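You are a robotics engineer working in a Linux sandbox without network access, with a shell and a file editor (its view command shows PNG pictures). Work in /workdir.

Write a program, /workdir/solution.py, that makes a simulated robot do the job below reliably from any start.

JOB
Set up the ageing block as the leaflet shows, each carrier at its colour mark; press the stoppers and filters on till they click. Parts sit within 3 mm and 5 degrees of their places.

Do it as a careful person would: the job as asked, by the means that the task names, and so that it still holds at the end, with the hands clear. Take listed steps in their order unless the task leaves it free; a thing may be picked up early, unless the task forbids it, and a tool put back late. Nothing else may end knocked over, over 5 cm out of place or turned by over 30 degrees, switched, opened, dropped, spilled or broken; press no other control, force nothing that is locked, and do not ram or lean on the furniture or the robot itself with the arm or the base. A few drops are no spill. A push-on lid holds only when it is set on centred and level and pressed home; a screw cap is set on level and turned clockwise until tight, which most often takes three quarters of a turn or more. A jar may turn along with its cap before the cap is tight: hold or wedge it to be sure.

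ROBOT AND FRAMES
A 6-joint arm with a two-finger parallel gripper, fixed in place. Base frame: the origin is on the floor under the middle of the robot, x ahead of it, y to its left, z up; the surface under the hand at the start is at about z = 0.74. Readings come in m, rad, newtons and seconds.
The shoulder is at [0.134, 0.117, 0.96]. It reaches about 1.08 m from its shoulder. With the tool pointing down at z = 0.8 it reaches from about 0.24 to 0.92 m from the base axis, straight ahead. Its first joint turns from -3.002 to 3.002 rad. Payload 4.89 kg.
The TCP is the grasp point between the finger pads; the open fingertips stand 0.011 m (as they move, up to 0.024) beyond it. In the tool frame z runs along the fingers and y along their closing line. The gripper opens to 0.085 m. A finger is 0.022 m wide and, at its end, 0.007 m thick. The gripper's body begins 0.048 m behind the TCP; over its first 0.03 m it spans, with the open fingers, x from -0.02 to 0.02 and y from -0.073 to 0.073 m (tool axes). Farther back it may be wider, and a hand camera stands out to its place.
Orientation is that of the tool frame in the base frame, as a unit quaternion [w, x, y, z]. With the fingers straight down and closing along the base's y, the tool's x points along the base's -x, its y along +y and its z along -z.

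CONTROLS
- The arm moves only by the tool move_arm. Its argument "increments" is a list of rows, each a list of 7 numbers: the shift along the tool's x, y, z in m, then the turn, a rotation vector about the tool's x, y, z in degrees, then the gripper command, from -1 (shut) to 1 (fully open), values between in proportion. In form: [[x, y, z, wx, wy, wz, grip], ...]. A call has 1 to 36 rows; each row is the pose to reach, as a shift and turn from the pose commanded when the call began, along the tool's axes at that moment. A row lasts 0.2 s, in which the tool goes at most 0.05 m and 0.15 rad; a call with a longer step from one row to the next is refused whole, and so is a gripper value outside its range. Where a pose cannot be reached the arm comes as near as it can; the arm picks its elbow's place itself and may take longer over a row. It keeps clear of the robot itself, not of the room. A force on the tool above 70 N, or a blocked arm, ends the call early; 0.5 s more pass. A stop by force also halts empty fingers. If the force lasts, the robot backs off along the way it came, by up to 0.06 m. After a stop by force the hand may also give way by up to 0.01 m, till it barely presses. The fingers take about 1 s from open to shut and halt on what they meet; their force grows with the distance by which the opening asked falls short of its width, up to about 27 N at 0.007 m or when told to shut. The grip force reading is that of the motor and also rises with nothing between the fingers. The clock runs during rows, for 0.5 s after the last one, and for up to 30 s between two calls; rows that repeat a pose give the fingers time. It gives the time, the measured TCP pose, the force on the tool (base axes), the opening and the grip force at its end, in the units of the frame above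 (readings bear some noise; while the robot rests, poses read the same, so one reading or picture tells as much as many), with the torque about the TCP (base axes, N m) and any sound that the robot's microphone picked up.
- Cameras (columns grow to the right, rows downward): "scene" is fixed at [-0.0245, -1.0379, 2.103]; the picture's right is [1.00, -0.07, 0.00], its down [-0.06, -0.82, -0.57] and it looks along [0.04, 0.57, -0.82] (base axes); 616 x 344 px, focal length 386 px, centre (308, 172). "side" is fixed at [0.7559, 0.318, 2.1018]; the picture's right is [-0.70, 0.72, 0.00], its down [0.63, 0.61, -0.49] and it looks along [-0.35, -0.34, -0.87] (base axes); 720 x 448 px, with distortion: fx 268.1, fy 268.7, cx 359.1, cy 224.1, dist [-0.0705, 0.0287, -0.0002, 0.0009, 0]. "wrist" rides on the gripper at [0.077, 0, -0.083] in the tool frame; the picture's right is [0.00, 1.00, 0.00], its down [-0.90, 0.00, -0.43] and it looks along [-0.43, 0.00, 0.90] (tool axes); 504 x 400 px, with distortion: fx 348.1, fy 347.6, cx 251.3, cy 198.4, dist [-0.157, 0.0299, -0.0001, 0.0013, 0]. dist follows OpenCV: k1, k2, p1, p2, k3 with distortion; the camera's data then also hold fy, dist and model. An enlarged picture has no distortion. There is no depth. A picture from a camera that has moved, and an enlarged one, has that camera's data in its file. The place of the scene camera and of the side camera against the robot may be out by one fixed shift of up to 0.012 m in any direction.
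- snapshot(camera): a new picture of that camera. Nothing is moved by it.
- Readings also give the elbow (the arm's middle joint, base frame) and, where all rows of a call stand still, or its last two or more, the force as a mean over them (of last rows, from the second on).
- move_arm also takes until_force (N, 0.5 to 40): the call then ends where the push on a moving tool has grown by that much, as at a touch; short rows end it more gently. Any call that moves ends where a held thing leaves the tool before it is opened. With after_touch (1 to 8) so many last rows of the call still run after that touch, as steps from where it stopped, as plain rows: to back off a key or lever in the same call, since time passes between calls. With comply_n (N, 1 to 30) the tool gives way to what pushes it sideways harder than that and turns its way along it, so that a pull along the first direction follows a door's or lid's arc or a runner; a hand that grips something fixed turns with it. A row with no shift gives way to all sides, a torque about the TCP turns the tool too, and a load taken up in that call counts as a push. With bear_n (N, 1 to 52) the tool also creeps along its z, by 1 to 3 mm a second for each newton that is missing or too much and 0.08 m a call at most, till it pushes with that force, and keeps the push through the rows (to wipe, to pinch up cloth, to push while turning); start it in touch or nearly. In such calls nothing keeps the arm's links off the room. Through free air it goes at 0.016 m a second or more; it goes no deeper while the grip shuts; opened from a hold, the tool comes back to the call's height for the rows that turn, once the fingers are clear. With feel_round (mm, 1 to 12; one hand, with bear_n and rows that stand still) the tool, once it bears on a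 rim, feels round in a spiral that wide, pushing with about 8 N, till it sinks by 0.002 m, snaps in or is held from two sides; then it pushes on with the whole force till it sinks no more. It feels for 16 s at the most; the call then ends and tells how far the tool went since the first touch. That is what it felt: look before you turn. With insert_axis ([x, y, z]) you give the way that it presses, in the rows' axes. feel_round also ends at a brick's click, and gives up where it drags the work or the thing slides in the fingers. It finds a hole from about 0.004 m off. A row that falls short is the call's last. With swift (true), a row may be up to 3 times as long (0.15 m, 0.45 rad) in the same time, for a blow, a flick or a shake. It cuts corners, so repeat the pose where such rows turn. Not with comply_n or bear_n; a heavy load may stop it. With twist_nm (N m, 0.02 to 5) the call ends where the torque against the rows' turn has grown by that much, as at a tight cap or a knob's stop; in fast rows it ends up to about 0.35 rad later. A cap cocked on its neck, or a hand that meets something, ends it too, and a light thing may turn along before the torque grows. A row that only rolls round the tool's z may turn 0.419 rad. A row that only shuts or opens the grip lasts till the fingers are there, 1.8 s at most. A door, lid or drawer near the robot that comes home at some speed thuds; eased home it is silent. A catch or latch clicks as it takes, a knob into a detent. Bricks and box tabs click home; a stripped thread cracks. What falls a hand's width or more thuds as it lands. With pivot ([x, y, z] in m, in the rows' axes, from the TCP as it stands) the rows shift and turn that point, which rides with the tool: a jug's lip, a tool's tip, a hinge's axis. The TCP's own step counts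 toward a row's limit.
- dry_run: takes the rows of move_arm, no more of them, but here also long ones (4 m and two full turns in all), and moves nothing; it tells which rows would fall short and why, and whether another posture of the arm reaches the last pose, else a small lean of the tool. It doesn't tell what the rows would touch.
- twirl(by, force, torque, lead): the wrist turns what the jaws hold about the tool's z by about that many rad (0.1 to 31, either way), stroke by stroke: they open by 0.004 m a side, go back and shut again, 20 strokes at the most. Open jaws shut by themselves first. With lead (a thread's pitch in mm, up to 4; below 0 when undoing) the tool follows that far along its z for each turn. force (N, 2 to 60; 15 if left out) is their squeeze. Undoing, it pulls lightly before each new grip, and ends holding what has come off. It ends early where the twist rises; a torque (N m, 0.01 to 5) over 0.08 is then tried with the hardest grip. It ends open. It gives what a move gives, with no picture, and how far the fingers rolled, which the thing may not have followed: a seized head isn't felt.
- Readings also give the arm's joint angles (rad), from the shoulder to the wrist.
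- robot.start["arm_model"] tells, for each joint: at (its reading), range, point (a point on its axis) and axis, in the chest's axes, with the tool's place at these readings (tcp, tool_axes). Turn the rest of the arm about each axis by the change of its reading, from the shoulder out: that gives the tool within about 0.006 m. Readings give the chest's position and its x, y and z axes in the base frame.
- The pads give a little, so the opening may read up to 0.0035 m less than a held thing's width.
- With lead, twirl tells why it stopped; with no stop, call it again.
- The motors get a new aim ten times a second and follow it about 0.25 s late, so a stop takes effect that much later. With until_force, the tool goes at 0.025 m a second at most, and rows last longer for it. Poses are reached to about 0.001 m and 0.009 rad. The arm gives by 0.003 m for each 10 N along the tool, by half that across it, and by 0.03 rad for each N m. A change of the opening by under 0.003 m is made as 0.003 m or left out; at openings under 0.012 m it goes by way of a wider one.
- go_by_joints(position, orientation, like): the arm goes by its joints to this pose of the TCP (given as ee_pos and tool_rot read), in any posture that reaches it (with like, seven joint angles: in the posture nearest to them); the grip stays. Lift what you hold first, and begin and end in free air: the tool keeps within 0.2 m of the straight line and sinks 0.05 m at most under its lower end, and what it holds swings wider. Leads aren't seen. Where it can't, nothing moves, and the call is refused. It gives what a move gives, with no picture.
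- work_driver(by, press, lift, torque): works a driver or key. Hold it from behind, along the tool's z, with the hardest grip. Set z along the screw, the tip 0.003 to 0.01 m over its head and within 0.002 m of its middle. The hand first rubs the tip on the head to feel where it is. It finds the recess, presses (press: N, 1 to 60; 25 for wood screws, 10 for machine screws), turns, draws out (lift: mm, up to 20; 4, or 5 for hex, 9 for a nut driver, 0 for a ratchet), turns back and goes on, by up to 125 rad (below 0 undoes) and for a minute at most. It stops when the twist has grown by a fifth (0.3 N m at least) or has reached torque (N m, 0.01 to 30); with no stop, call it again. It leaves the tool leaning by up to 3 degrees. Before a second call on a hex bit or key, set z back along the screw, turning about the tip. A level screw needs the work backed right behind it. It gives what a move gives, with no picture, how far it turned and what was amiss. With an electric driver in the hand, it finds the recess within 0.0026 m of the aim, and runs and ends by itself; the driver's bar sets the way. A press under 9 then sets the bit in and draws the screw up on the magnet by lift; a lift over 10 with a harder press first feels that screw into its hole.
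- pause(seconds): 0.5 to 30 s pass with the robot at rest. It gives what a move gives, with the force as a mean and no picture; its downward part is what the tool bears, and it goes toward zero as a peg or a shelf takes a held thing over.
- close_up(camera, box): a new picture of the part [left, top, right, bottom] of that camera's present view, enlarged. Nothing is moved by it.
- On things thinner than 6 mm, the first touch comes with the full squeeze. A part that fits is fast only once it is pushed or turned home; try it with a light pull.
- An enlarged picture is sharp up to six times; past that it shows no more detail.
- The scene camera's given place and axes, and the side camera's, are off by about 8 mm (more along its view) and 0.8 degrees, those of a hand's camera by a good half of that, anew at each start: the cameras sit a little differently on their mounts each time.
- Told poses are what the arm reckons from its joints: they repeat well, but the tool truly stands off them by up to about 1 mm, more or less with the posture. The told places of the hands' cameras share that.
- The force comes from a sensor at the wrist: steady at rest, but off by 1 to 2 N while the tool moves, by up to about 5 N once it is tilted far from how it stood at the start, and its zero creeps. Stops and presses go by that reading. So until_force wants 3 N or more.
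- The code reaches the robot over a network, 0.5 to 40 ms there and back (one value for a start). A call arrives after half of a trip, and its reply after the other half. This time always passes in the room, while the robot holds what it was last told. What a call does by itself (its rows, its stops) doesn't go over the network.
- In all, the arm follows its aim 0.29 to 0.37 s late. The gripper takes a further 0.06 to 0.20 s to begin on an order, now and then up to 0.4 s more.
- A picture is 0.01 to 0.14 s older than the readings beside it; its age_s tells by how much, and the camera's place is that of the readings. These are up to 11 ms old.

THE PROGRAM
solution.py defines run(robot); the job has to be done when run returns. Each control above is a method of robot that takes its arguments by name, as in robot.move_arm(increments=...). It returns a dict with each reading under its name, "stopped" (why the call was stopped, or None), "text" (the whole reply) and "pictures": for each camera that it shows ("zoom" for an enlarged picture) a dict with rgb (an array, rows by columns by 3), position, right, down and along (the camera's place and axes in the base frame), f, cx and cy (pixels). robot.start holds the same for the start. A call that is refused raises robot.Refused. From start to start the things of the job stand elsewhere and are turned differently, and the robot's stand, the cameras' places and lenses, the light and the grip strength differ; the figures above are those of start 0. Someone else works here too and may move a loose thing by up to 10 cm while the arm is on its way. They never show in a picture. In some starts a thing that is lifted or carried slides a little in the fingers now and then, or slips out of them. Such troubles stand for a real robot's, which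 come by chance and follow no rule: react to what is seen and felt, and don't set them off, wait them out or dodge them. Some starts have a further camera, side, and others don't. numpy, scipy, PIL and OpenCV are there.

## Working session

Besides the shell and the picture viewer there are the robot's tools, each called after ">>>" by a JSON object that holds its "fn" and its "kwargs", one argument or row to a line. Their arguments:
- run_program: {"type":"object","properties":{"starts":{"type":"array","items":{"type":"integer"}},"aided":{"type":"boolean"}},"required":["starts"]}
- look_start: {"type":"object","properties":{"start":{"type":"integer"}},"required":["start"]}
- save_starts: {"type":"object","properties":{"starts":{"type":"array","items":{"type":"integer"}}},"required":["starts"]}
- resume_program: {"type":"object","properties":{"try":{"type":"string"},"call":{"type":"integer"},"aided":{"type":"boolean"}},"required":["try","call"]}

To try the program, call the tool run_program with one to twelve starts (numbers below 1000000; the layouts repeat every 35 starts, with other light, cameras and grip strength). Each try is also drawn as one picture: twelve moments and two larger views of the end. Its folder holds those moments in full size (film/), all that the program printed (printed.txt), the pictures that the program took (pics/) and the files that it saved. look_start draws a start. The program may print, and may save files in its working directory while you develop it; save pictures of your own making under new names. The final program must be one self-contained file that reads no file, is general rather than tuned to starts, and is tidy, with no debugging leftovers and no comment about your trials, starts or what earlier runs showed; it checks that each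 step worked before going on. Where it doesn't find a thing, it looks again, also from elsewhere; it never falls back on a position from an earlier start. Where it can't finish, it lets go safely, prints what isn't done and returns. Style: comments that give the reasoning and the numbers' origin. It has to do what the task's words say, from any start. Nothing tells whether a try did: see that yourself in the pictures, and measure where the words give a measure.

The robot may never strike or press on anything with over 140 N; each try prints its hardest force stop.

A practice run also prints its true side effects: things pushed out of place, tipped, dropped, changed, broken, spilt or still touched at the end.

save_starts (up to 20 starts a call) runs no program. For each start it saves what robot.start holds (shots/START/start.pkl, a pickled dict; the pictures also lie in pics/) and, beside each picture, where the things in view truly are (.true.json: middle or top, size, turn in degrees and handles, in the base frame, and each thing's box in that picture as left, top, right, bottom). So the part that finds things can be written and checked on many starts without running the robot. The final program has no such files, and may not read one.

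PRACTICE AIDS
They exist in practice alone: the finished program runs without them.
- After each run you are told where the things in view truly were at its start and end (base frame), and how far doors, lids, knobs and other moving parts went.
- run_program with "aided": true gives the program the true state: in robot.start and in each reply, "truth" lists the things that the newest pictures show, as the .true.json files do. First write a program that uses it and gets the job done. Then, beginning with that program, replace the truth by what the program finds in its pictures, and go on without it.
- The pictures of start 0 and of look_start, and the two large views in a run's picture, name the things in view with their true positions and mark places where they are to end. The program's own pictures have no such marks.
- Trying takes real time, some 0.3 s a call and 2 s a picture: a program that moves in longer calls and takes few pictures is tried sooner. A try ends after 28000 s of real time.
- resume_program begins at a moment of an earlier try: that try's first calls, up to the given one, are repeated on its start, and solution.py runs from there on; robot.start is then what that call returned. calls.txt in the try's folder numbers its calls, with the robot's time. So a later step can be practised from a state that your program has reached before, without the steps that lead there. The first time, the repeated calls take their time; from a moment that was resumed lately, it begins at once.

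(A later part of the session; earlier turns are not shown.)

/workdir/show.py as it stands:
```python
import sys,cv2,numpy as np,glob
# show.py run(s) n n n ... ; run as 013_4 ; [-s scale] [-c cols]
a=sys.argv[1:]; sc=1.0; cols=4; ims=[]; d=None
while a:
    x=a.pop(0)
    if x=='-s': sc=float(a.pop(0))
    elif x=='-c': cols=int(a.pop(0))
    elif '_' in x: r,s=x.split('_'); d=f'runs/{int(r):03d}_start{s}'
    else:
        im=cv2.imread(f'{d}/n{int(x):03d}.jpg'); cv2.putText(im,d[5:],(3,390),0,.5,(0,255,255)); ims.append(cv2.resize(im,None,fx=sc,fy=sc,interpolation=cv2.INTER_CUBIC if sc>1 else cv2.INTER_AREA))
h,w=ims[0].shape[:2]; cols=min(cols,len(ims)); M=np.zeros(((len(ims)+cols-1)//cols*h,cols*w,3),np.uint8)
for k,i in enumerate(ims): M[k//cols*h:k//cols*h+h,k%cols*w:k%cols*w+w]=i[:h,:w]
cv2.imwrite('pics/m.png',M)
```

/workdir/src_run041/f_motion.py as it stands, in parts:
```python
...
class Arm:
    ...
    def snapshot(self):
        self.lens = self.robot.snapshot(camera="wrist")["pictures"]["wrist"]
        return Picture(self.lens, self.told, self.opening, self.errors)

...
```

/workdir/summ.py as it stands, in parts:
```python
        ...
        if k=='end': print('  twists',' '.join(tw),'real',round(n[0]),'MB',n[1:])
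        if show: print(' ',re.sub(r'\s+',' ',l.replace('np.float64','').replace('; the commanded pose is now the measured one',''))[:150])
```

```bash
cd /workdir && awk '$1>=200 && $1<=600' runs/041_start1059/log.txt | sed 's/np.float64//g; s/; the commanded.*//' | cut -c1-150; python3 show.py -c 4 -s 0.7 41_1059 27 28 29 30 31 32 33 34
```

```text
201 inspect tube 1.108 [0.686 0.122 0.803] 0.1605 0.002926 
201 candidate tube 0.952 [ 0.707 -0.143  0.793] 
214 inspect tube 1.069 [ 0.705 -0.144  0.795] 0.08179 0.002963 
214 doubtful tube 0.5804 [0.801 0.15  0.803] 
250 inspect tube 0.8569 [0.8   0.15  0.803] 0.925 0.002565 
250 doubtful thermometer 0.3845 [ 0.936 -0.594  0.749] 
268 inspect thermometer 0.527 [ 0.939 -0.596  0.749] 81.29 0.006537 
275 inspect thermometer 0.5389 [ 0.939 -0.596  0.75 ] 81.01 0.0006616 
275 plan carrier 0.008239 False 0 0.03267 8.538e-07 
291 hover carrier [0.904] 0.0002475 True [n001]
296 grip carrier 0.008 0.008 0 43.7 [ 0.2 -0.2 -0.2] 
296 taken carrier 0.6991 [0.096 0.87  0.003] [ 0.166  0.006 -0.245] [-0.  0.] [n002]
307 set down carrier [ 0.242 -0.268 -0.166] stopped in row 7: the force on the tool changed by as much as was asked
318 inspect carrier 0.9423 [ 0.711 -0.301  0.815] 0.1199 0.0008869 
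324 inspect thermometer 0.5209 [ 0.939 -0.596  0.749] 81.11 0.0003241 
324 plan carrier 0.06769 False 0.03516 7.48 7.5 
340 hover carrier [0.856] 0.0008794 True [n003]
345 grip carrier 0.008 0.008 0.03516 43.7 [ 0.2 -0.1 -0.5] 
345 taken carrier 0.7629 [-0.389  0.564  0.04 ] [0.204 0.008 1.059] [0.008 0.   ] [n004]
358 set down carrier [-0.257  0.106 -2.097] stopped in row 8: the force on the tool changed by as much as was asked
366 inspect carrier 0.9878 [0.725 0.01  0.822] 0.1745 0.00156 
374 inspect thermometer 0.5328 [ 0.939 -0.596  0.75 ] 81.18 0.0003307 
374 plan thermometer 13.19 False inf 45.67 9 
387 hover thermometer [0.85] 0.0003898 True [n005]
392 grip thermometer 0.0121 0.012 inf 44.4 [-0.3 -0.9 -0.5] 
392 taken thermometer 0.8653 [-0.025 -0.341 -0.115] [0. 0. 0.] [0.013 0.   ] [n006]
406 set down thermometer [0.517 0.342 0.654] stopped in row 7: the force on the tool changed by as much as was asked
418 inspect thermometer 0.4913 [0.725 0.069 0.757] 81.27 0.001006 
425 inspect thermometer 0.4848 [0.725 0.069 0.756] 81.4 0.0007587 
425 plan thermometer 5.337 True 1.116 59.76 22.5 
435 hover thermometer [0.917] 0.0003623 True [n007]
440 grip thermometer 0.0287 0.029 1.116 43.8 [ 1.   1.6 -2.1] 
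440 taken thermometer 0.9573 [ 0.765 -0.95   0.537] [-1.034  0.052 -1.513] [0.011 0.   ] [n008]
448 held thermometer 0.8283 [-1.465  1.564  0.609] [-1.026 -2.623 -1.047] first 0.8283 other 0.9207 [n009]
448 target 0.9896 [ 0.     0.147 -0.03 ] [0.    0.147] [n010]
463 push 6 -2.267 [ 0.5  0.4 -0.6] 0.0287 False 
472 sits thermometer [0.825 0.975] [-3.049 -1.027  0.207] 3.699 [n011]
480 inspect tube 1.063 [0.686 0.122 0.803] 0.03411 0.0005049 
480 plan tube 0.00795 True 0 0.03411 4.436e-06 
485 hover tube [0.839] 0.0004337 True [n012]
490 grip tube 0.032 0.032 0 43.6 [-0.2  0.  -0.6] 
490 taken tube 0.8183 [0.523 0.777 0.002] [0.639 0.003 0.231] [0.005 0.   ] [n013]
496 held tube 0.7909 [ 0.14 -0.2   0.43] [-0.174 -0.073 -0.011] first 0.7909 other 0.7787 [n014]
496 target 0.9946 [ 0.034 -0.248 -0.054] [ 0.034 -0.248] [n015]
510 push 6 -0.08946 [ 0.3 -0.3  0.5] 0.032 False 
521 sits tube [0.871 0.727] [ 0.557 -0.763  0.297] 0.3729 [n016]
528 inspect tube 0.9371 [0.799 0.149 0.803] 0.3589 0.00127 
528 plan tube 0.002156 True 0 0.3589 4.436e-06 
535 hover tube [0.859] 0.0004428 True [n017]
539 grip tube 0.032 0.032 0 43.9 [ 0.2  0.2 -1.1] 
539 taken tube 0.6104 [0.234 0.9   0.007] [0.395 0.026 0.979] [0.003 0.   ] [n018]
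546 held tube 0.777 [-0.019 -0.256  0.047] [ 0.222 -0.099  0.019] first 0.777 other 0.7775 [n019]
546 target 0.9618 [ 0.195 -0.341  0.003] [ 0.195 -0.341] [n020]
560 push 6 0.4379 [-0.3  0.  -0.9] 0.0316 False 
570 sits tube [0.861 0.753] [ 0.572 -0.114  0.407] 0.6935 [n021]
576 inspect tube 0.9791 [ 0.705 -0.144  0.795] 0.0916 0.000189 
576 plan tube 0.01343 True 0 0.0916 4.436e-06 
585 hover tube [0.766] 0.0001355 True [n022]
589 grip tube 0.0316 0.032 0 43.6 [ 0.   0.2 -0.9] 
589 taken tube 0.7 [-0.127  0.766 -0.01 ] [ 1.065 -0.003 -0.239] [0.002 0.   ] [n023]
595 held tube 0.7647 [ 0.136 -0.424 -0.034] [-0.146  0.107  0.014] first 0.7647 other 0.7654 [n024]
595 target 0.9498 [ 0.116 -0.103 -0.061] [ 0.116 -0.103] [n025]
```

View /workdir/pics/m.png

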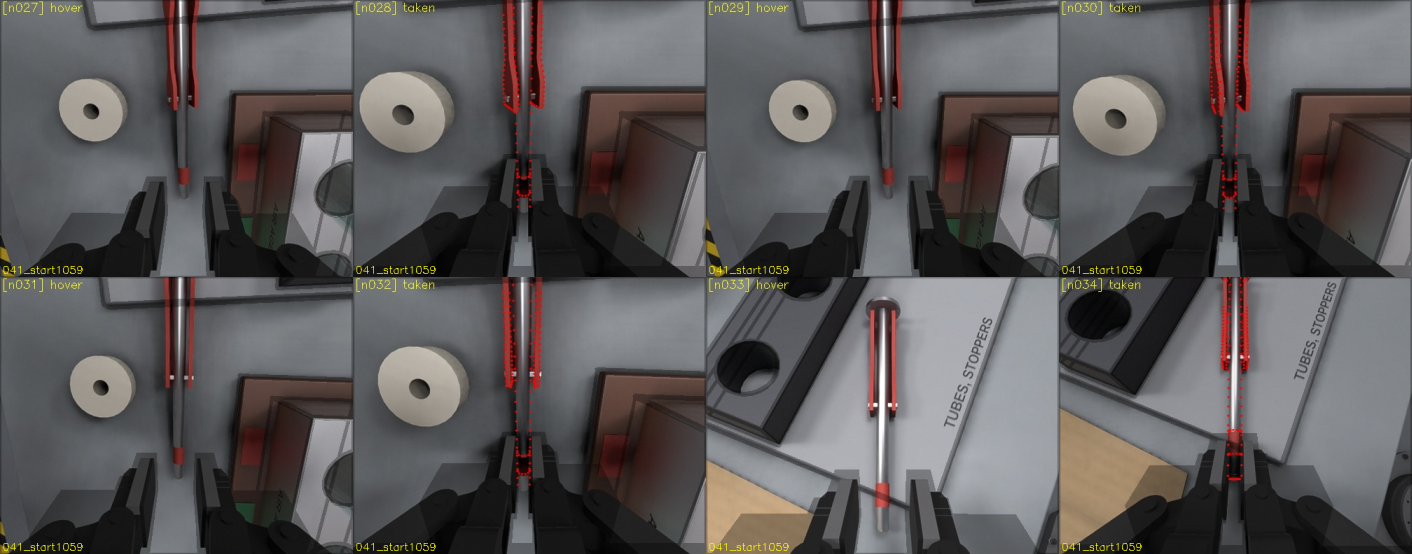

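```bash
cd /workdir && ls runs/041_start1059/film runs/041_start1059/pics | head -30; awk 'NR>=1' runs/041_start1059/calls.txt | awk '{print}' | sed -n '1,3p'; grep -n "" runs/041_start1059/calls.txt | awk -F'[ :]+' '{print}' | sed -n '175,262p' | cut -c1-110; cat show.py
```

```text
runs/041_start1059/film:
00_0s.png
01_45s.png
02_81s.png
03_142s.png
04_201s.png
05_324s.png
06_502s.png
07_719s.png
08_958s.png
09_1122s.png
10_1313s.png
11_1531s.png

runs/041_start1059/pics:
000_scene.json
000_scene.png
000_side.json
000_side.png
000_wrist.json
000_wrist.png
002_wrist.json
002_wrist.png
004_wrist.json
004_wrist.png
007_wrist.json
007_wrist.png
009_wrist.json
009_wrist.png
011_wrist.json
1 1.9 s move_arm
2 1.9 s snapshot
3 4.6 s move_arm
175:175 357.8 s move_arm
176:176 359.5 s move_arm
177:177 361.5 s move_arm
178:178 363.1 s move_arm
179:179 363.1 s close_up
180:180 366.5 s move_arm
181:181 366.5 s close_up
182:182 371.6 s move_arm
183:183 371.6 s close_up
184:184 373.9 s move_arm
185:185 373.9 s close_up
186:186 378.6 s move_arm
187:187 384.3 s move_arm
188:188 387.4 s move_arm
189:189 387.4 s close_up
190:190 390.3 s move_arm
191:191 392.2 s move_arm
192:192 392.2 s close_up
193:193 395.1 s move_arm
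194:194 400.7 s move_arm
195:195 403.8 s move_arm
196:196 405.6 s move_arm
197:197 407.3 s move_arm
198:198 409.4 s move_arm
199:199 414.4 s move_arm
200:200 414.4 s close_up
201:201 418.5 s move_arm
202:202 418.5 s close_up
203:203 420.6 s move_arm
204:204 420.6 s close_up
205:205 424.7 s move_arm
206:206 424.7 s close_up
207:207 427.9 s move_arm
208:208 433.0 s move_arm
209:209 434.9 s move_arm
210:210 434.9 s close_up
211:211 437.8 s move_arm
212:212 439.7 s move_arm
213:213 439.7 s close_up
214:214 442.6 s move_arm
215:215 448.4 s move_arm
216:216 448.4 s close_up
217:217 450.0 s close_up
218:218 451.7 s move_arm
219:219 452.8 s move_arm
220:220 453.9 s move_arm
221:221 454.9 s move_arm
222:222 458.0 s move_arm
223:223 460.5 s move_arm
224:224 462.9 s move_arm
225:225 464.6 s move_arm
226:226 466.7 s move_arm
227:227 468.1 s move_arm
228:228 468.1 s close_up
229:229 471.9 s move_arm
230:230 471.9 s close_up
231:231 476.1 s move_arm
232:232 476.1 s close_up
233:233 479.8 s move_arm
234:234 479.8 s close_up
235:235 483.6 s move_arm
236:236 485.3 s move_arm
237:237 485.3 s close_up
238:238 488.2 s move_arm
239:239 490.0 s move_arm
240:240 490.0 s close_up
241:241 493.0 s move_arm
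242:242 496.5 s move_arm
243:243 496.5 s close_up
244:244 497.9 s close_up
245:245 499.8 s move_arm
246:246 500.9 s move_arm
247:247 502.0 s move_arm
248:248 503.1 s move_arm
249:249 505.9 s move_arm
250:250 508.4 s move_arm
251:251 510.5 s move_arm
252:252 512.2 s move_arm
253:253 514.3 s move_arm
254:254 517.7 s move_arm
255:255 517.7 s close_up
256:256 521.0 s move_arm
257:257 521.0 s close_up
258:258 524.0 s move_arm
259:259 524.0 s close_up
260:260 527.7 s move_arm
261:261 527.8 s close_up
262:262 530.5 s move_arm
import sys,cv2,numpy as np,glob
# show.py run(s) n n n ... ; run as 013_4 ; [-s scale] [-c cols]
a=sys.argv[1:]; sc=1.0; cols=4; ims=[]; d=None
while a:
    x=a.pop(0)
    if x=='-s': sc=float(a.pop(0))
    elif x=='-c': cols=int(a.pop(0))
    elif '_' in x: r,s=x.split('_'); d=f'runs/{int(r):03d}_start{s}'
    else:
        im=cv2.imread(f'{d}/n{int(x):03d}.jpg'); cv2.putText(im,d[5:],(3,390),0,.5,(0,255,255)); ims.append(cv2.resize(im,None,fx=sc,fy=sc,interpolation=cv2.INTER_CUBIC if sc>1 else cv2.INTER_AREA))
h,w=ims[0].shape[:2]; cols=min(cols,len(ims)); M=np.zeros(((len(ims)+cols-1)//cols*h,cols*w,3),np.uint8)
for k,i in enumerate(ims): M[k//cols*h:k//cols*h+h,k%cols*w:k%cols*w+w]=i[:h,:w]
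cv2.imwrite('pics/m.png',M)
```

```bash
cd /workdir && python3 - <<'E'
import cv2,numpy as np,glob
d='runs/041_start1059/pics/'
ims=[]
for n in (181,200,202,204,206,210,213,216):
    f=glob.glob(d+f'{n:03d}_*.png')[0]; im=cv2.imread(f); im=cv2.resize(im,(378,300)); cv2.putText(im,str(n),(3,16),0,.6,(0,255,255)); ims.append(im)
cv2.imwrite('pics/m.png',np.vstack([np.hstack(ims[:4]),np.hstack(ims[4:])]))
E
```

```text
Traceback (most recent call last):
  File "<stdin>", line 5, in <module>
IndexError: list index out of range
```

View /workdir/pics/m.png

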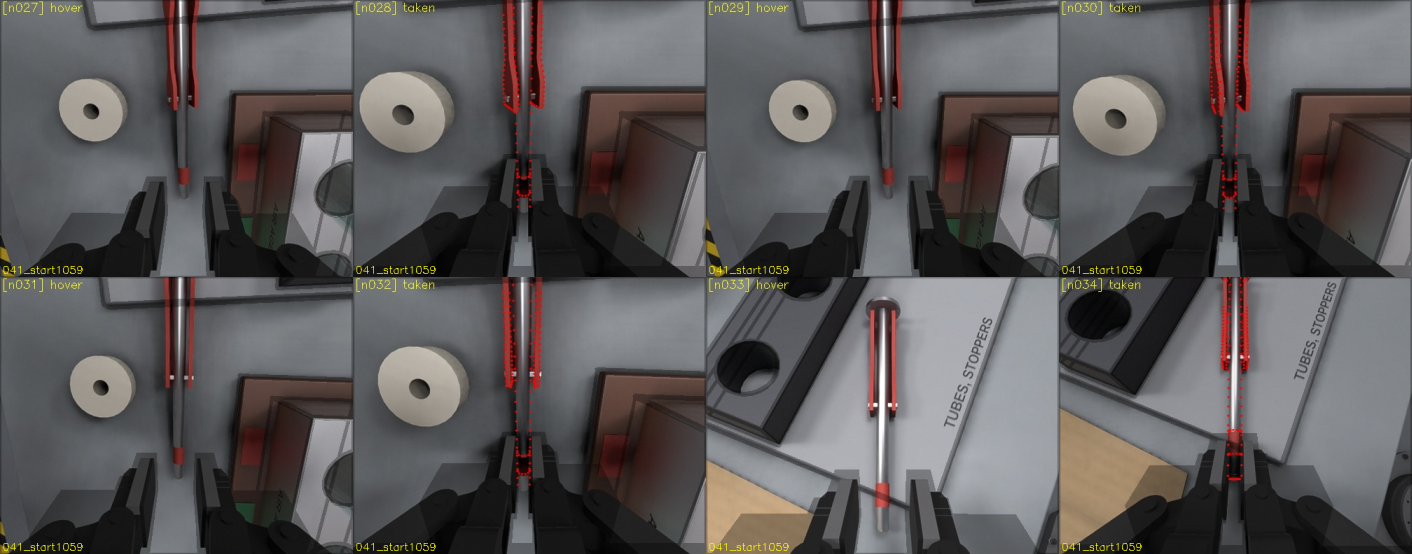

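View /workdir/runs/041_start1059/film/06_502s.png

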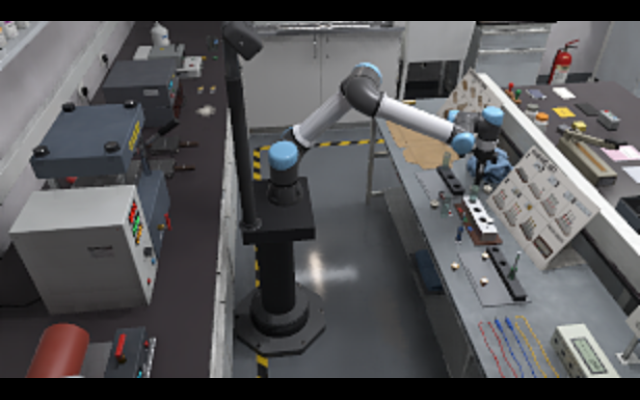

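```bash
cd /workdir && ls runs/041_start1059/pics/*.png | sed 's/.*\///' | tr '\n' ' ' | cut -c1-1500; python3 show.py -c 4 -s 0.75 41_1059 5 6 7 8 9 10 11 12
```

```text
000_scene.png 000_side.png 000_wrist.png 002_wrist.png 004_wrist.png 007_wrist.png 009_wrist.png 011_wrist.png 014_wrist.png 016_wrist.png 018_wrist.png 021_wrist.png 023_wrist.png 025_wrist.png 028_wrist.png 030_wrist.png 032_wrist.png 034_wrist.png 037_wrist.png 039_wrist.png 041_wrist.png 044_zoom.png 046_zoom.png 048_zoom.png 051_zoom.png 053_zoom.png 055_zoom.png 058_zoom.png 060_zoom.png 062_zoom.png 065_zoom.png 069_wrist.png 071_wrist.png 073_wrist.png 076_wrist.png 078_wrist.png 080_wrist.png 083_wrist.png 085_wrist.png 087_wrist.png 090_wrist.png 092_wrist.png 094_wrist.png 096_wrist.png 099_wrist.png 101_wrist.png 103_wrist.png 106_zoom.png 108_zoom.png 111_zoom.png 113_zoom.png 116_zoom.png 118_zoom.png 121_zoom.png 123_zoom.png 126_zoom.png 128_zoom.png 131_zoom.png 133_zoom.png 136_zoom.png 138_zoom.png 141_zoom.png 143_zoom.png 145_zoom.png 148_zoom.png 150_zoom.png 153_zoom.png 155_zoom.png 158_zoom.png 161_zoom.png 163_zoom.png 166_zoom.png 168_zoom.png 170_zoom.png 172_zoom.png 176_zoom.png 179_zoom.png 188_zoom.png 190_zoom.png 192_zoom.png 195_zoom.png 198_zoom.png 202_zoom.png 211_zoom.png 213_zoom.png 215_zoom.png 217_zoom.png 222_zoom.png 225_zoom.png 234_zoom.png 236_zoom.png 238_zoom.png 240_zoom.png 245_zoom.png 248_zoom.png 251_zoom.png 252_zoom.png 264_zoom.png 266_zoom.png 269_zoom.png 271_zoom.png 274_zoom.png 277_zoom.png 280_zoom.png 281_zoom.png 293_zoom.png 295_zoom.png 297_zoom.png 299_zoom.png 303_zoom.png 306_zoom.png 309_zoom.png 310_zoom
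```

View /workdir/pics/m.png

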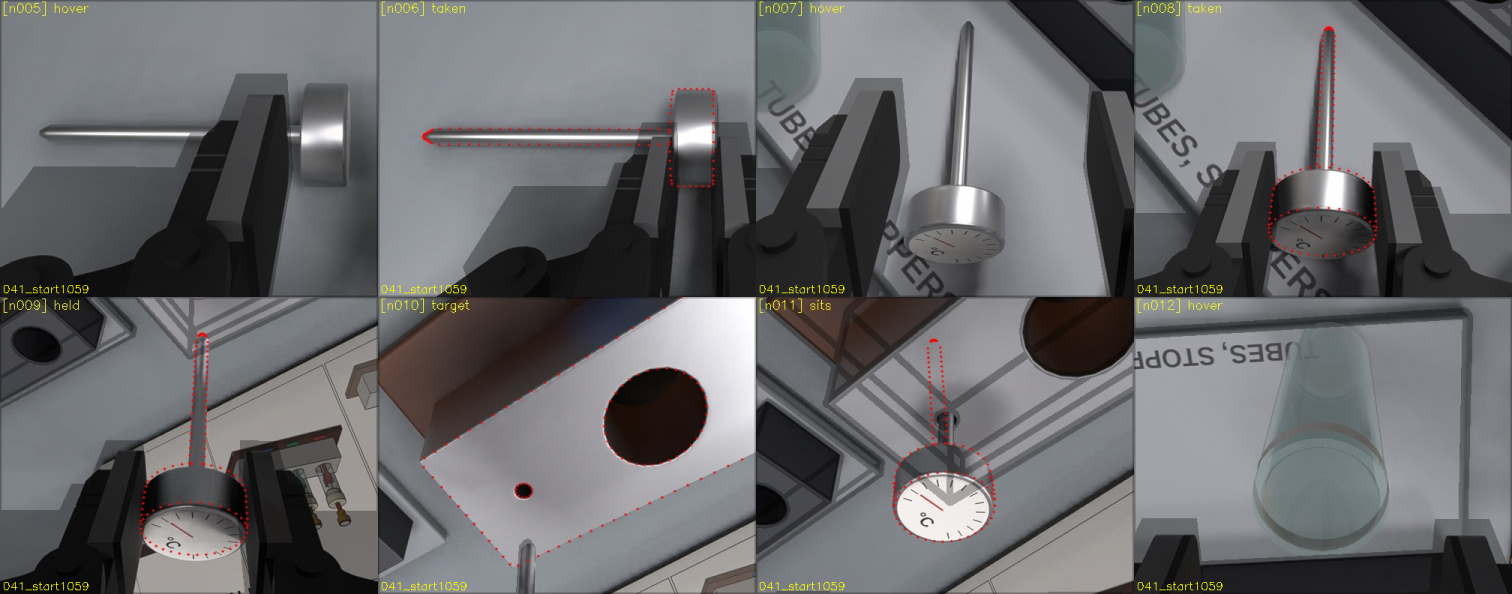

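```bash
cd /workdir && cat > solution.py <<'E'
def run(robot):
    for cam in ("scene", "side"):
        try:
            r = robot.snapshot(camera=cam)
        except Exception as e:
            continue
        print(cam, [(t["name"], [round(v, 3) for v in t["centre"]]) for t in r["truth"] if "carrier" in t["name"] or "thermo" in t["name"]])
    print(r["ee_pos"], r["tool_rot"])
E
```

```text
(no output)
```

>>> {"fn": "resume_program", "kwargs": {
  "try": "041_start1059",
  "call": 206,
  "aided": true
}}

```text
start 1059: the program crashed; ended at 425 s after 2 calls; force stops 0; side effects: none; picture: runs/042_start1059/film.png
truly, at the start (base frame, m): ageing block middle [0.824, -0.207, 0.768], turned -91.0 degrees; ageing tube middle [0.8, 0.148, 0.803], turned -86.0 degrees; specimen carrier middle [0.815, -0.467, 0.823], turned -90.0 degrees; ageing tube middle [0.686, 0.121, 0.803], turned 2.0 degrees; specimen carrier middle [0.815, -0.537, 0.823], turned -90.0 degrees; ageing tube middle [0.705, -0.145, 0.795], turned 107.0 degrees; specimen carrier middle [0.815, -0.397, 0.823], turned -90.0 degrees; dial thermometer middle [0.939, -0.597, 0.749], turned -65.0 degrees; bored stopper middle [0.945, -0.008, 0.754], turned -6.0 degrees; air filter middle [0.648, -0.444, 0.752], turned -14.0 degrees; bored stopper middle [0.889, 0.0, 0.754], turned -4.0 degrees; air filter middle [0.772, -0.414, 0.76], turned -31.0 degrees; bored stopper middle [0.683, -0.083, 0.754], turned 110.0 degrees; air filter middle [0.721, -0.534, 0.76], turned 8.0 degrees; brown kit box right lid wing middle [0.682, 0.327, 0.741], turned to 0.0 degrees (shut 90.0, open 0.0); tube board middle [0.76, 0.075, 0.759], turned -86.0 degrees
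truly, at the end (base frame, m): ageing block middle [0.824, -0.207, 0.768], turned -91.0 degrees; ageing tube middle [0.8, 0.148, 0.803], turned -86.0 degrees; specimen carrier middle [0.725, 0.008, 0.823], turned -67.0 degrees; ageing tube middle [0.686, 0.121, 0.803], turned 2.0 degrees; specimen carrier middle [0.815, -0.537, 0.823], turned -90.0 degrees; ageing tube middle [0.705, -0.145, 0.795], turned 107.0 degrees; specimen carrier middle [0.711, -0.303, 0.815], turned -84.0 degrees; dial thermometer middle [0.726, 0.067, 0.757], turned -53.0 degrees; bored stopper middle [0.945, -0.008, 0.754], turned -6.0 degrees; air filter middle [0.648, -0.444, 0.752], turned -14.0 degrees; bored stopper middle [0.889, 0.0, 0.754], turned -4.0 degrees; air filter middle [0.772, -0.414, 0.76], turned -31.0 degrees; bored stopper middle [0.683, -0.083, 0.754], turned 110.0 degrees; air filter middle [0.721, -0.534, 0.76], turned 8.0 degrees; tube board middle [0.76, 0.075, 0.759], turned -86.0 degrees; brown kit box lid flap middle [0.79, 0.227, 0.741], turned to 0.0 degrees (shut 90.0, open 0.0)
truly, parts that move: brown kit box right lid wing turns from 90 (shut) to 0 (open) degrees: 0 at the start, 0 to 0 on the way, 0 at the end; brown kit box lid turns from 90 (shut) to 0 (open) degrees: 0 at the start, 0 to 0 on the way, 0 at the end; brown kit box lid flap turns from 90 (shut) to 0 (open) degrees: 0 at the start, 0 to 0 on the way, 0 at the end
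scene [('specimen carrier', [0.725, 0.008, 0.823]), ('specimen carrier', [0.815, -0.537, 0.823]), ('specimen carrier', [0.711, -0.303, 0.815]), ('dial thermometer', [0.726, 0.067, 0.757])]
side [('specimen carrier', [0.725, 0.008, 0.823]), ('specimen carrier', [0.815, -0.537, 0.823]), ('specimen carrier', [0.711, -0.303, 0.815]), ('dial thermometer', [0.726, 0.067, 0.757])]
Traceback (most recent call last):
  File "solution.py", line 8, in run
    print(r["ee_pos"], r["tool_rot"])
          ~^^^^^^^^^^
KeyError: 'ee_pos'
```

```bash
cd /workdir && cat > solution.py <<'E'
def run(robot):
    r = robot.snapshot(camera="side")
    print([(t["name"], [round(v, 3) for v in t["centre"]]) for t in r["truth"] if "carrier" in t["name"]])
    print({k: robot.start.get(k) for k in ("ee_pos", "tool_rot", "joint angles", "joint_angles")})
E
```

```text
(no output)
```

>>> {"fn": "resume_program", "kwargs": {
  "try": "041_start1059",
  "call": 214,
  "aided": true
}}

```text
start 1059: the program ran to its end; ended at 443 s after 1 calls; force stops 0; side effects: at thermometer is still touched; picture: runs/043_start1059/film.png
truly, at the start (base frame, m): ageing block middle [0.824, -0.207, 0.768], turned -91.0 degrees; ageing tube middle [0.8, 0.148, 0.803], turned -86.0 degrees; specimen carrier middle [0.815, -0.467, 0.823], turned -90.0 degrees; ageing tube middle [0.686, 0.121, 0.803], turned 2.0 degrees; specimen carrier middle [0.815, -0.537, 0.823], turned -90.0 degrees; ageing tube middle [0.705, -0.145, 0.795], turned 107.0 degrees; specimen carrier middle [0.815, -0.397, 0.823], turned -90.0 degrees; dial thermometer middle [0.939, -0.597, 0.749], turned -65.0 degrees; bored stopper middle [0.945, -0.008, 0.754], turned -6.0 degrees; air filter middle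 [0.648, -0.444, 0.752], turned -14.0 degrees; bored stopper middle [0.889, 0.0, 0.754], turned -4.0 degrees; air filter middle [0.772, -0.414, 0.76], turned -31.0 degrees; bored stopper middle [0.683, -0.083, 0.754], turned 110.0 degrees; air filter middle [0.721, -0.534, 0.76], turned 8.0 degrees; brown kit box right lid wing middle [0.682, 0.327, 0.741], turned to 0.0 degrees (shut 90.0, open 0.0); tube board middle [0.76, 0.075, 0.759], turned -86.0 degrees
truly, at the end (base frame, m): ageing block middle [0.824, -0.207, 0.768], turned -91.0 degrees; ageing tube middle [0.8, 0.148, 0.803], turned -86.0 degrees; specimen carrier middle [0.736, -0.081, 0.752], turned 163.0 degrees; ageing tube middle [0.686, 0.121, 0.803], turned 2.0 degrees; specimen carrier middle [0.815, -0.537, 0.823], turned -90.0 degrees; ageing tube middle [0.705, -0.145, 0.795], turned 107.0 degrees; specimen carrier middle [0.711, -0.303, 0.815], turned -84.0 degrees; dial thermometer middle [0.724, 0.068, 0.807], turned -54.0 degrees; bored stopper middle [0.945, -0.008, 0.754], turned -6.0 degrees; air filter middle [0.648, -0.444, 0.752], turned -14.0 degrees; bored stopper middle [0.889, 0.0, 0.754], turned -4.0 degrees; air filter middle [0.772, -0.414, 0.76], turned -31.0 degrees; bored stopper middle [0.683, -0.083, 0.754], turned 110.0 degrees; air filter middle [0.721, -0.534, 0.76], turned 8.0 degrees; tube board middle [0.76, 0.075, 0.759], turned -86.0 degrees; brown kit box lid flap middle [0.79, 0.227, 0.741], turned to 0.0 degrees (shut 90.0, open 0.0)
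truly, parts that move: brown kit box right lid wing turns from 90 (shut) to 0 (open) degrees: 0 at the start, 0 to 0 on the way, 0 at the end; brown kit box lid flap turns from 90 (shut) to 0 (open) degrees: 0 at the start, 0 to 0 on the way, 0 at the end
[('specimen carrier', [0.736, -0.081, 0.752]), ('specimen carrier', [0.815, -0.537, 0.823]), ('specimen carrier', [0.711, -0.303, 0.815])]
{'ee_pos': [0.6889, 0.0369, 0.8262], 'tool_rot': [-0.097, 0.764, 0.411, 0.487], 'joint angles': [-0.485, 0.733, 0.0, 2.176, 3.489, 0.651, 1.96], 'joint_angles': None}
```

```bash
cd /workdir && cat src/f_motion.py src/b_arm.py
```

```text
# ---------------------------------------------------------------- moving and looking

class Trouble(Exception):
    """A step that didn't work and may be tried again."""


OPEN = 0.085
# Moves across the bench pass above this height: the finished block's filters reach 0.92.
CRUISE = 0.95
# The wrist camera in the tool frame, and its lean toward the fingers (from the robot's data).
LENS, LENS_LEAN = np.array([0.077, 0.0, -0.083]), 25.5
# What is looked at is put this many degrees above the picture's middle, clear of the fingers.
AIM_HIGH = 9.5
# How much a turn of each joint counts in choosing among poses.
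EFFORT = np.array([1, 1, 0.7, 0.4, 0.4, 0.3])


def hand_axes(yaw, lean):
    """Fingers down, leaning by lean (degrees) toward yaw (rad), the camera on the other side."""
    lean = np.radians(lean)
    z = np.sin(lean)[..., None] * level(yaw) - np.cos(lean)[..., None] * UP
    return frame(z, level(yaw + np.pi / 2))


def bearing(point):
    return np.arctan2(point[1] - SHOULDER[1], point[0] - SHOULDER[0])


class Arm:
    def __init__(self, robot, world):
        self.robot, self.world = robot, world
        self.reading = robot.start
        # The camera's shift and turn on its mount, then how far each joint stands off its reading.
        self.errors = np.zeros(12)
        # The camera's latest data, and the opening last asked of the fingers.
        self.lens, self.asked = None, OPEN
        # The part in the fingers, its pose in the tool frame, the grip, and its apparent size and squash.
        self.held, self.hold, self.grip, self.looks = None, None, None, None
        self.clicked = False

    @property
    def told(self):
        w, x, y, z = self.reading["tool_rot"]
        return Pose(self.reading["ee_pos"], Rotation.from_quat([x, y, z, w]).as_matrix())

    @property
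    def pose(self):
        return strayed(self.told, self.errors[6:])

    @property
    def joints(self):
        return np.delete(self.reading["joint angles"], 2)

    @property
    def opening(self):
        return self.reading["opening"]

    @property
    def force(self):
        return np.array(self.reading["contact_force"])

    def load(self):
        """Spheres over the held part, in the tool frame."""
        if self.held is None:
            return None
        spheres = self.held.kind.spheres()
        return np.column_stack([self.hold(spheres[:, :3]), spheres[:, 3]])

    def rows(self, poses, rest=1, **options):
        """One call of move_arm through these poses, reckoned from the present reading."""
        start, *aims = [strayed(pose, -self.errors[6:]) for pose in (self.pose, *poses)]
        grip = 2 * self.asked / OPEN - 1
        steps = [start.inverse() * aim for aim in aims]
        rows = [[*map(float, step.at), *map(float, np.degrees(rotvec(step.axes))), float(grip)] for step in steps]
        try:
            self.reading = self.robot.move_arm(increments=rows + rows[-1:] * rest, **options)
        except self.robot.Refused as refusal:
            raise Trouble(f"a move was refused ({refusal})")
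        self.clicked |= any(word in str(self.reading.get("heard")) for word in ("snap", "click"))
        return self.reading["stopped"]

    def follow(self, poses, **options):
        """Goes through poses in calls of at most 34 rows and well under half a turn."""
        while poses:
            turned = [norm(rotvec(self.pose.axes.T @ pose.axes)) > 2.6 for pose in poses[:34]]
            count = max(turned.index(True), 1) if any(turned) else 34
            # Each call begins from a reading, which may be a little off the last row; a row may
            # go 0.05 m and 0.15 rad at most.
            first = self.between(self.pose, poses[0], 0.049, 0.147)
            if self.rows(first + poses[1:count], **options):
                return self.reading["stopped"]
            poses = poses[count:]
        return None

    @staticmethod
    def between(start, goal, step=0.04, swing=0.12):
        shift, spin = goal.at - start.at, rotvec(goal.axes @ start.axes.T)
        count = int(np.ceil(max(norm(shift) / step, norm(spin) / swing, 1e-6)))
        return [start.nudged(np.concatenate([shift, spin]) * k / count) for k in range(1, count + 1)]

    def line(self, goal, step=0.03, **options):
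        """Goes straight to goal; tells why it stopped short, if it did."""
        return self.follow(self.between(self.pose, goal, step), **options)

    def settle(self, goal, within=0.0003):
        """Takes out what is left between the reading and goal."""
        for _ in range(3):
            if norm(goal.at - self.pose.at) < within and norm(rotvec(goal.axes @ self.pose.axes.T)) < 0.003:
                break
            self.line(goal)

    def set_fingers(self, opening):
        self.asked = float(np.clip(opening, 0, OPEN))
        # A stop may come before the fingers are there.
        for _ in range(3):
            if not self.rows([self.pose], rest=2):
                break

    def lowest(self, q):
        at, axes, _ = forward(q)
        spheres = hand_spheres(round(self.opening, 3))
        spheres = spheres if self.held is None else np.vstack([spheres, self.load()])
        return (at[:, None, 2] + axes[:, 2] @ spheres[:, :3].T - spheres[:, 3]).min(1)

    def clearance(self, q):
        return np.minimum(*self.world.room(q, round(self.opening, 3), (self.held,), self.load()))

    def raised(self, pose, height):
        """Joint angles for the pose lifted till the hand is above height, drawn in if out of reach."""
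        q = inverse(pose.at, pose.axes)[0]
        lift = max(height - self.lowest(q[None])[0], 0)
        for back in span(0, 0.3, 0.02):
            q, fits = inverse(pose.at + lift * UP - back * level(bearing(pose.at)), pose.axes)
            if fits:
                break
        return q

    def route(self, goal):
        """Joint angles along a way to goal: direct if that is clear, else by way of greater heights."""
        start, end = inverse(self.pose.at, self.pose.axes)[0], inverse(goal.at, goal.axes)[0]
        ends = self.clearance(np.array([start, end]))
        best = None
        for height in (0.0, CRUISE, CRUISE + 0.06, CRUISE + 0.12, CRUISE + 0.2):
            corners = [start, self.raised(self.pose, height), self.raised(goal, height), end]
            legs = [a + (b - a) * span(0, 1, 0.015 / max(np.abs(b - a) @ [1, 1, 0.7, 0.3, 0.3, 0.15], 0.015))[1:, None]
                    for a, b in zip(corners, corners[1:])]
            path = np.vstack(legs)
            at = forward(path)[0]
            # Near its ends the way can't have more room than they have.
            wanted = np.minimum(0.03, np.minimum(ends[0] - 0.003 + 0.1 * norm(at - at[0]),
                                                 ends[1] - 0.003 + 0.1 * norm(at - at[-1])))
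            short = (wanted - self.clearance(path)).max()
            # Things may have been moved, so a long way across never runs low.
            if norm(at[0, :2] - at[-1, :2]) > 0.1 or np.abs(end - start)[5] > 0.8:
                short = max(short, CRUISE - 0.03 - self.lowest(legs[1]).min())
            if best is None or short < best[0]:
                best = short, path
            if short <= 0:
                break
        if best[0] > 0.02:
            raise Trouble("there is no clear way for the arm")
        return best[1]

    def travel(self, goal):
        """Goes to goal through free air."""
        at, axes, _ = forward(self.route(goal))
        path, poses = [Pose(a, b) for a, b in zip(at, axes)] + [goal], [self.pose]
        for here, then in zip(path, path[1:]):
            if norm(then.at - poses[-1].at) > 0.045 or norm(rotvec(then.axes @ poses[-1].axes.T)) > 0.135:
                poses.append(here)
        stopped = self.follow(poses[1:] + [goal])
        if stopped:
            raise Trouble(f"the arm was stopped on its way ({stopped})")

    def snapshot(self):
        self.lens = self.robot.snapshot(camera="wrist")["pictures"]["wrist"]
        return Picture(self.lens, self.told, self.opening, self.errors)

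    def close_up(self, points, margin):
        """An enlarged picture of these points with margin (m) around them."""
        lens, tool = self.lens, self.pose
        size = np.array(lens["rgb"].shape[1::-1])
        camera = Pose(tool(LENS), tool.axes @ turn([0, -np.radians(LENS_LEAN), 0]) @ turn(np.pi / 2 * UP))
        local = (camera * Pose(self.errors[:3], turn(self.errors[3:6]))).inverse()(np.reshape(points, (-1, 3)))
        depth = np.maximum(local[:, 2:], 0.03)
        plane = np.clip(np.vstack([(local[:, :2] + sign * margin) / depth for sign in (-1, 1)]), -1, 1)
        distorted = plane * (1 + lens["dist"][0] * (plane ** 2).sum(1, keepdims=True))
        pixels = distorted * lens["f"] + (lens["cx"], lens["cy"])
        # Past six times an enlargement shows no more.
        half = size / 2 * np.clip((np.ptp(pixels, axis=0) / size).max(), 1 / 6, 1)
        middle = np.clip((pixels.min(0) + pixels.max(0)) / 2, half, size - half)
        box = [int(round(v)) for v in (*(middle - half), *(middle + half))]
        zoom = self.robot.close_up(camera="wrist", box=box)["pictures"]["zoom"]
        return Picture(zoom, self.told, self.opening, self.errors)

    def viewpoints(self, target, distances, slants=(15, 27, 39, 51, 62), yaws=span(-100, 100, 20)):
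        """Free poses that look at target: (tool pose, direction of sight) for each."""
        distance, slant, yaw = grid(distances, slants, yaws).T
        yaw = bearing(target) + np.radians(yaw)
        sight = hand_axes(yaw, slant)[..., 2]
        axes = hand_axes(yaw, slant + AIM_HIGH - LENS_LEAN)
        at = target - distance[:, None] * sight - axes @ LENS
        q, fits = inverse(at, axes)
        fits[fits] = (self.clearance(q[fits]) > 0.025) & (self.lowest(q[fits]) > 0.885)
        return [(Pose(a, b), s) for a, b, s in zip(at[fits], axes[fits], sight[fits])]

    def effort(self, pose):
        """How far the joints have to turn to get there."""
        return np.abs(inverse(pose.at, pose.axes)[0] - self.joints) @ EFFORT


# ---------------------------------------------------------------- the arm's shape

# Link lengths and joint ranges, worked out from robot.start["arm_model"].
SHOULDER = np.array([0.06, 0.0, 0.96])
UPPER, FORE, SIDE, WRIST, HAND = 0.425, 0.392, 0.134, 0.100, 0.242
# The ranges are narrowed to stay off the ends, the stretched elbow and the wrist's dead points.
JOINT_LOW = np.array([-2.6, -1.2, 0.16, -1.05, 0.45, -3.0])
JOINT_HIGH = np.array([2.6, 1.85, 2.55, 4.3, 2.69, 3.0])


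def forward(q):
    """Joint angles (..., 6) -> TCP, tool axes and the chain elbow, wrist 1, wrist 2, wrist 3."""
    q = np.asarray(q, float)
    sin, cos = (lambda a: np.sin(a)[..., None]), (lambda a: np.cos(a)[..., None])
    out, side = level(q[..., 0]), level(q[..., 0] + np.pi / 2)
    fore, pitch = q[..., 1] + q[..., 2], q[..., 1] + q[..., 2] - q[..., 3]
    link = cos(pitch) * out - sin(pitch) * UP
    z = sin(q[..., 4]) * np.cross(side, link) + cos(q[..., 4]) * side
    x = -cos(q[..., 5]) * link - sin(q[..., 5]) * np.cross(z, link)
    elbow = SHOULDER + UPPER * (sin(q[..., 1]) * out + cos(q[..., 1]) * UP)
    first = elbow + FORE * (sin(fore) * out + cos(fore) * UP)
    second = first + SIDE * side
    third = second + WRIST * link
    return third + HAND * z, np.stack([x, np.cross(z, x), z], -1), (elbow, first, second, third)


def inverse(at, axes):
    """Joint angles (elbow up) for TCP poses, and whether they lie within range."""
    x, z = axes[..., 0], axes[..., 2]
    wrist = at - HAND * z - SHOULDER
    q0 = np.arctan2(wrist[..., 1], wrist[..., 0]) - np.arcsin(SIDE / np.maximum(norm(wrist[..., :2]), SIDE))
    out, side = level(q0), level(q0 + np.pi / 2)
    pitch = np.arctan2(-(z * out).sum(-1), -z[..., 2])
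    link = np.cos(pitch)[..., None] * out - np.sin(pitch)[..., None] * UP
    rest = wrist - WRIST * link
    far, high = (rest * out).sum(-1), rest[..., 2]
    bend = np.clip((far ** 2 + high ** 2 - UPPER ** 2 - FORE ** 2) / (2 * UPPER * FORE), -1, 1)
    q2 = np.arccos(bend)
    q1 = np.arctan2(far, high) - np.arctan2(FORE * np.sin(q2), UPPER + FORE * bend)
    q4 = np.arccos(np.clip((z * side).sum(-1), -1, 1))
    q5 = np.arctan2(-(x * np.cross(z, link)).sum(-1), -(x * link).sum(-1))
    q = np.stack([q0, q1, q2, q1 + q2 - pitch, q4, q5], -1)
    return q, ((q > JOINT_LOW) & (q < JOINT_HIGH)).all(-1)


def strayed(tool, zeros):
    """Where the hand is when it reads this pose, if its joints stand off their readings by zeros (rad)."""
    q = inverse(tool.at, tool.axes)[0]
    return Pose(*forward(q + zeros)[:2]) * Pose(*forward(q)[:2]).inverse() * tool


def tip_depth(opening):
    """How far the fingertips stand beyond the TCP: 0.024 shut, 0.011 open, on the links' arc."""
    return np.sqrt(0.057 ** 2 - (opening / 2 - 0.0058) ** 2) - 0.0327


def finger_boxes(opening):
    """Pads, outer links and knuckles of both fingers as (low, high) corners in the tool frame."""
    half, tip = opening / 2, tip_depth(opening)
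    wide = 0.064 + 0.11 * opening
    one = [((-0.011, half, tip - 0.020), (0.011, half + 0.008, tip)),
           ((-0.011, half, tip - 0.038), (0.011, half + 0.012, tip - 0.020)),
           ((-0.018, half + 0.002, tip - 0.056), (0.018, half + 0.028, tip - 0.038)),
           ((-0.020, 0.0, -0.100), (0.020, wide, -0.048))]
    other = [((lo[0], -hi[1], lo[2]), (hi[0], -lo[1], hi[2])) for lo, hi in one]
    return np.array(one + other)
```

>>> {"fn": "resume_program", "kwargs": {
  "try": "041_start1059",
  "call": 209,
  "aided": true
}}

```text
start 1059: the program ran to its end; ended at 435 s after 1 calls; force stops 0; side effects: none; picture: runs/044_start1059/film.png
truly, at the start (base frame, m): ageing block middle [0.824, -0.207, 0.768], turned -91.0 degrees; ageing tube middle [0.8, 0.148, 0.803], turned -86.0 degrees; specimen carrier middle [0.815, -0.467, 0.823], turned -90.0 degrees; ageing tube middle [0.686, 0.121, 0.803], turned 2.0 degrees; specimen carrier middle [0.815, -0.537, 0.823], turned -90.0 degrees; ageing tube middle [0.705, -0.145, 0.795], turned 107.0 degrees; specimen carrier middle [0.815, -0.397, 0.823], turned -90.0 degrees; dial thermometer middle [0.939, -0.597, 0.749], turned -65.0 degrees; bored stopper middle [0.945, -0.008, 0.754], turned -6.0 degrees; air filter middle [0.648, -0.444, 0.752], turned -14.0 degrees; bored stopper middle [0.889, 0.0, 0.754], turned -4.0 degrees; air filter middle [0.772, -0.414, 0.76], turned -31.0 degrees; bored stopper middle [0.683, -0.083, 0.754], turned 110.0 degrees; air filter middle [0.721, -0.534, 0.76], turned 8.0 degrees; brown kit box right lid wing middle [0.682, 0.327, 0.741], turned to 0.0 degrees (shut 90.0, open 0.0); tube board middle [0.76, 0.075, 0.759], turned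 -86.0 degrees
truly, at the end (base frame, m): ageing block middle [0.824, -0.207, 0.768], turned -91.0 degrees; ageing tube middle [0.8, 0.148, 0.803], turned -86.0 degrees; specimen carrier middle [0.736, -0.081, 0.752], turned 163.0 degrees; ageing tube middle [0.686, 0.121, 0.803], turned 2.0 degrees; specimen carrier middle [0.815, -0.537, 0.823], turned -90.0 degrees; ageing tube middle [0.705, -0.145, 0.795], turned 107.0 degrees; specimen carrier middle [0.711, -0.303, 0.815], turned -84.0 degrees; dial thermometer middle [0.726, 0.067, 0.757], turned -53.0 degrees; bored stopper middle [0.945, -0.008, 0.754], turned -6.0 degrees; air filter middle [0.648, -0.444, 0.752], turned -14.0 degrees; bored stopper middle [0.889, 0.0, 0.754], turned -4.0 degrees; air filter middle [0.772, -0.414, 0.76], turned -31.0 degrees; bored stopper middle [0.683, -0.083, 0.754], turned 110.0 degrees; air filter middle [0.721, -0.534, 0.76], turned 8.0 degrees; tube board middle [0.76, 0.075, 0.759], turned -86.0 degrees; brown kit box lid flap middle [0.79, 0.227, 0.741], turned to 0.0 degrees (shut 90.0, open 0.0)
truly, parts that move: brown kit box right lid wing turns from 90 (shut) to 0 (open) degrees: 0 at the start, 0 to 0 on the way, 0 at the end; brown kit box lid flap turns from 90 (shut) to 0 (open) degrees: 0 at the start, 0 to 0 on the way, 0 at the end
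[('specimen carrier', [0.736, -0.081, 0.752]), ('specimen carrier', [0.815, -0.537, 0.823]), ('specimen carrier', [0.711, -0.303, 0.815])]
{'ee_pos': [0.6894, 0.037, 0.8269], 'tool_rot': [-0.093, 0.764, 0.41, 0.489], 'joint angles': [-0.485, 0.737, 0.0, 2.176, 3.505, 0.653, 1.97], 'joint_angles': None}
```

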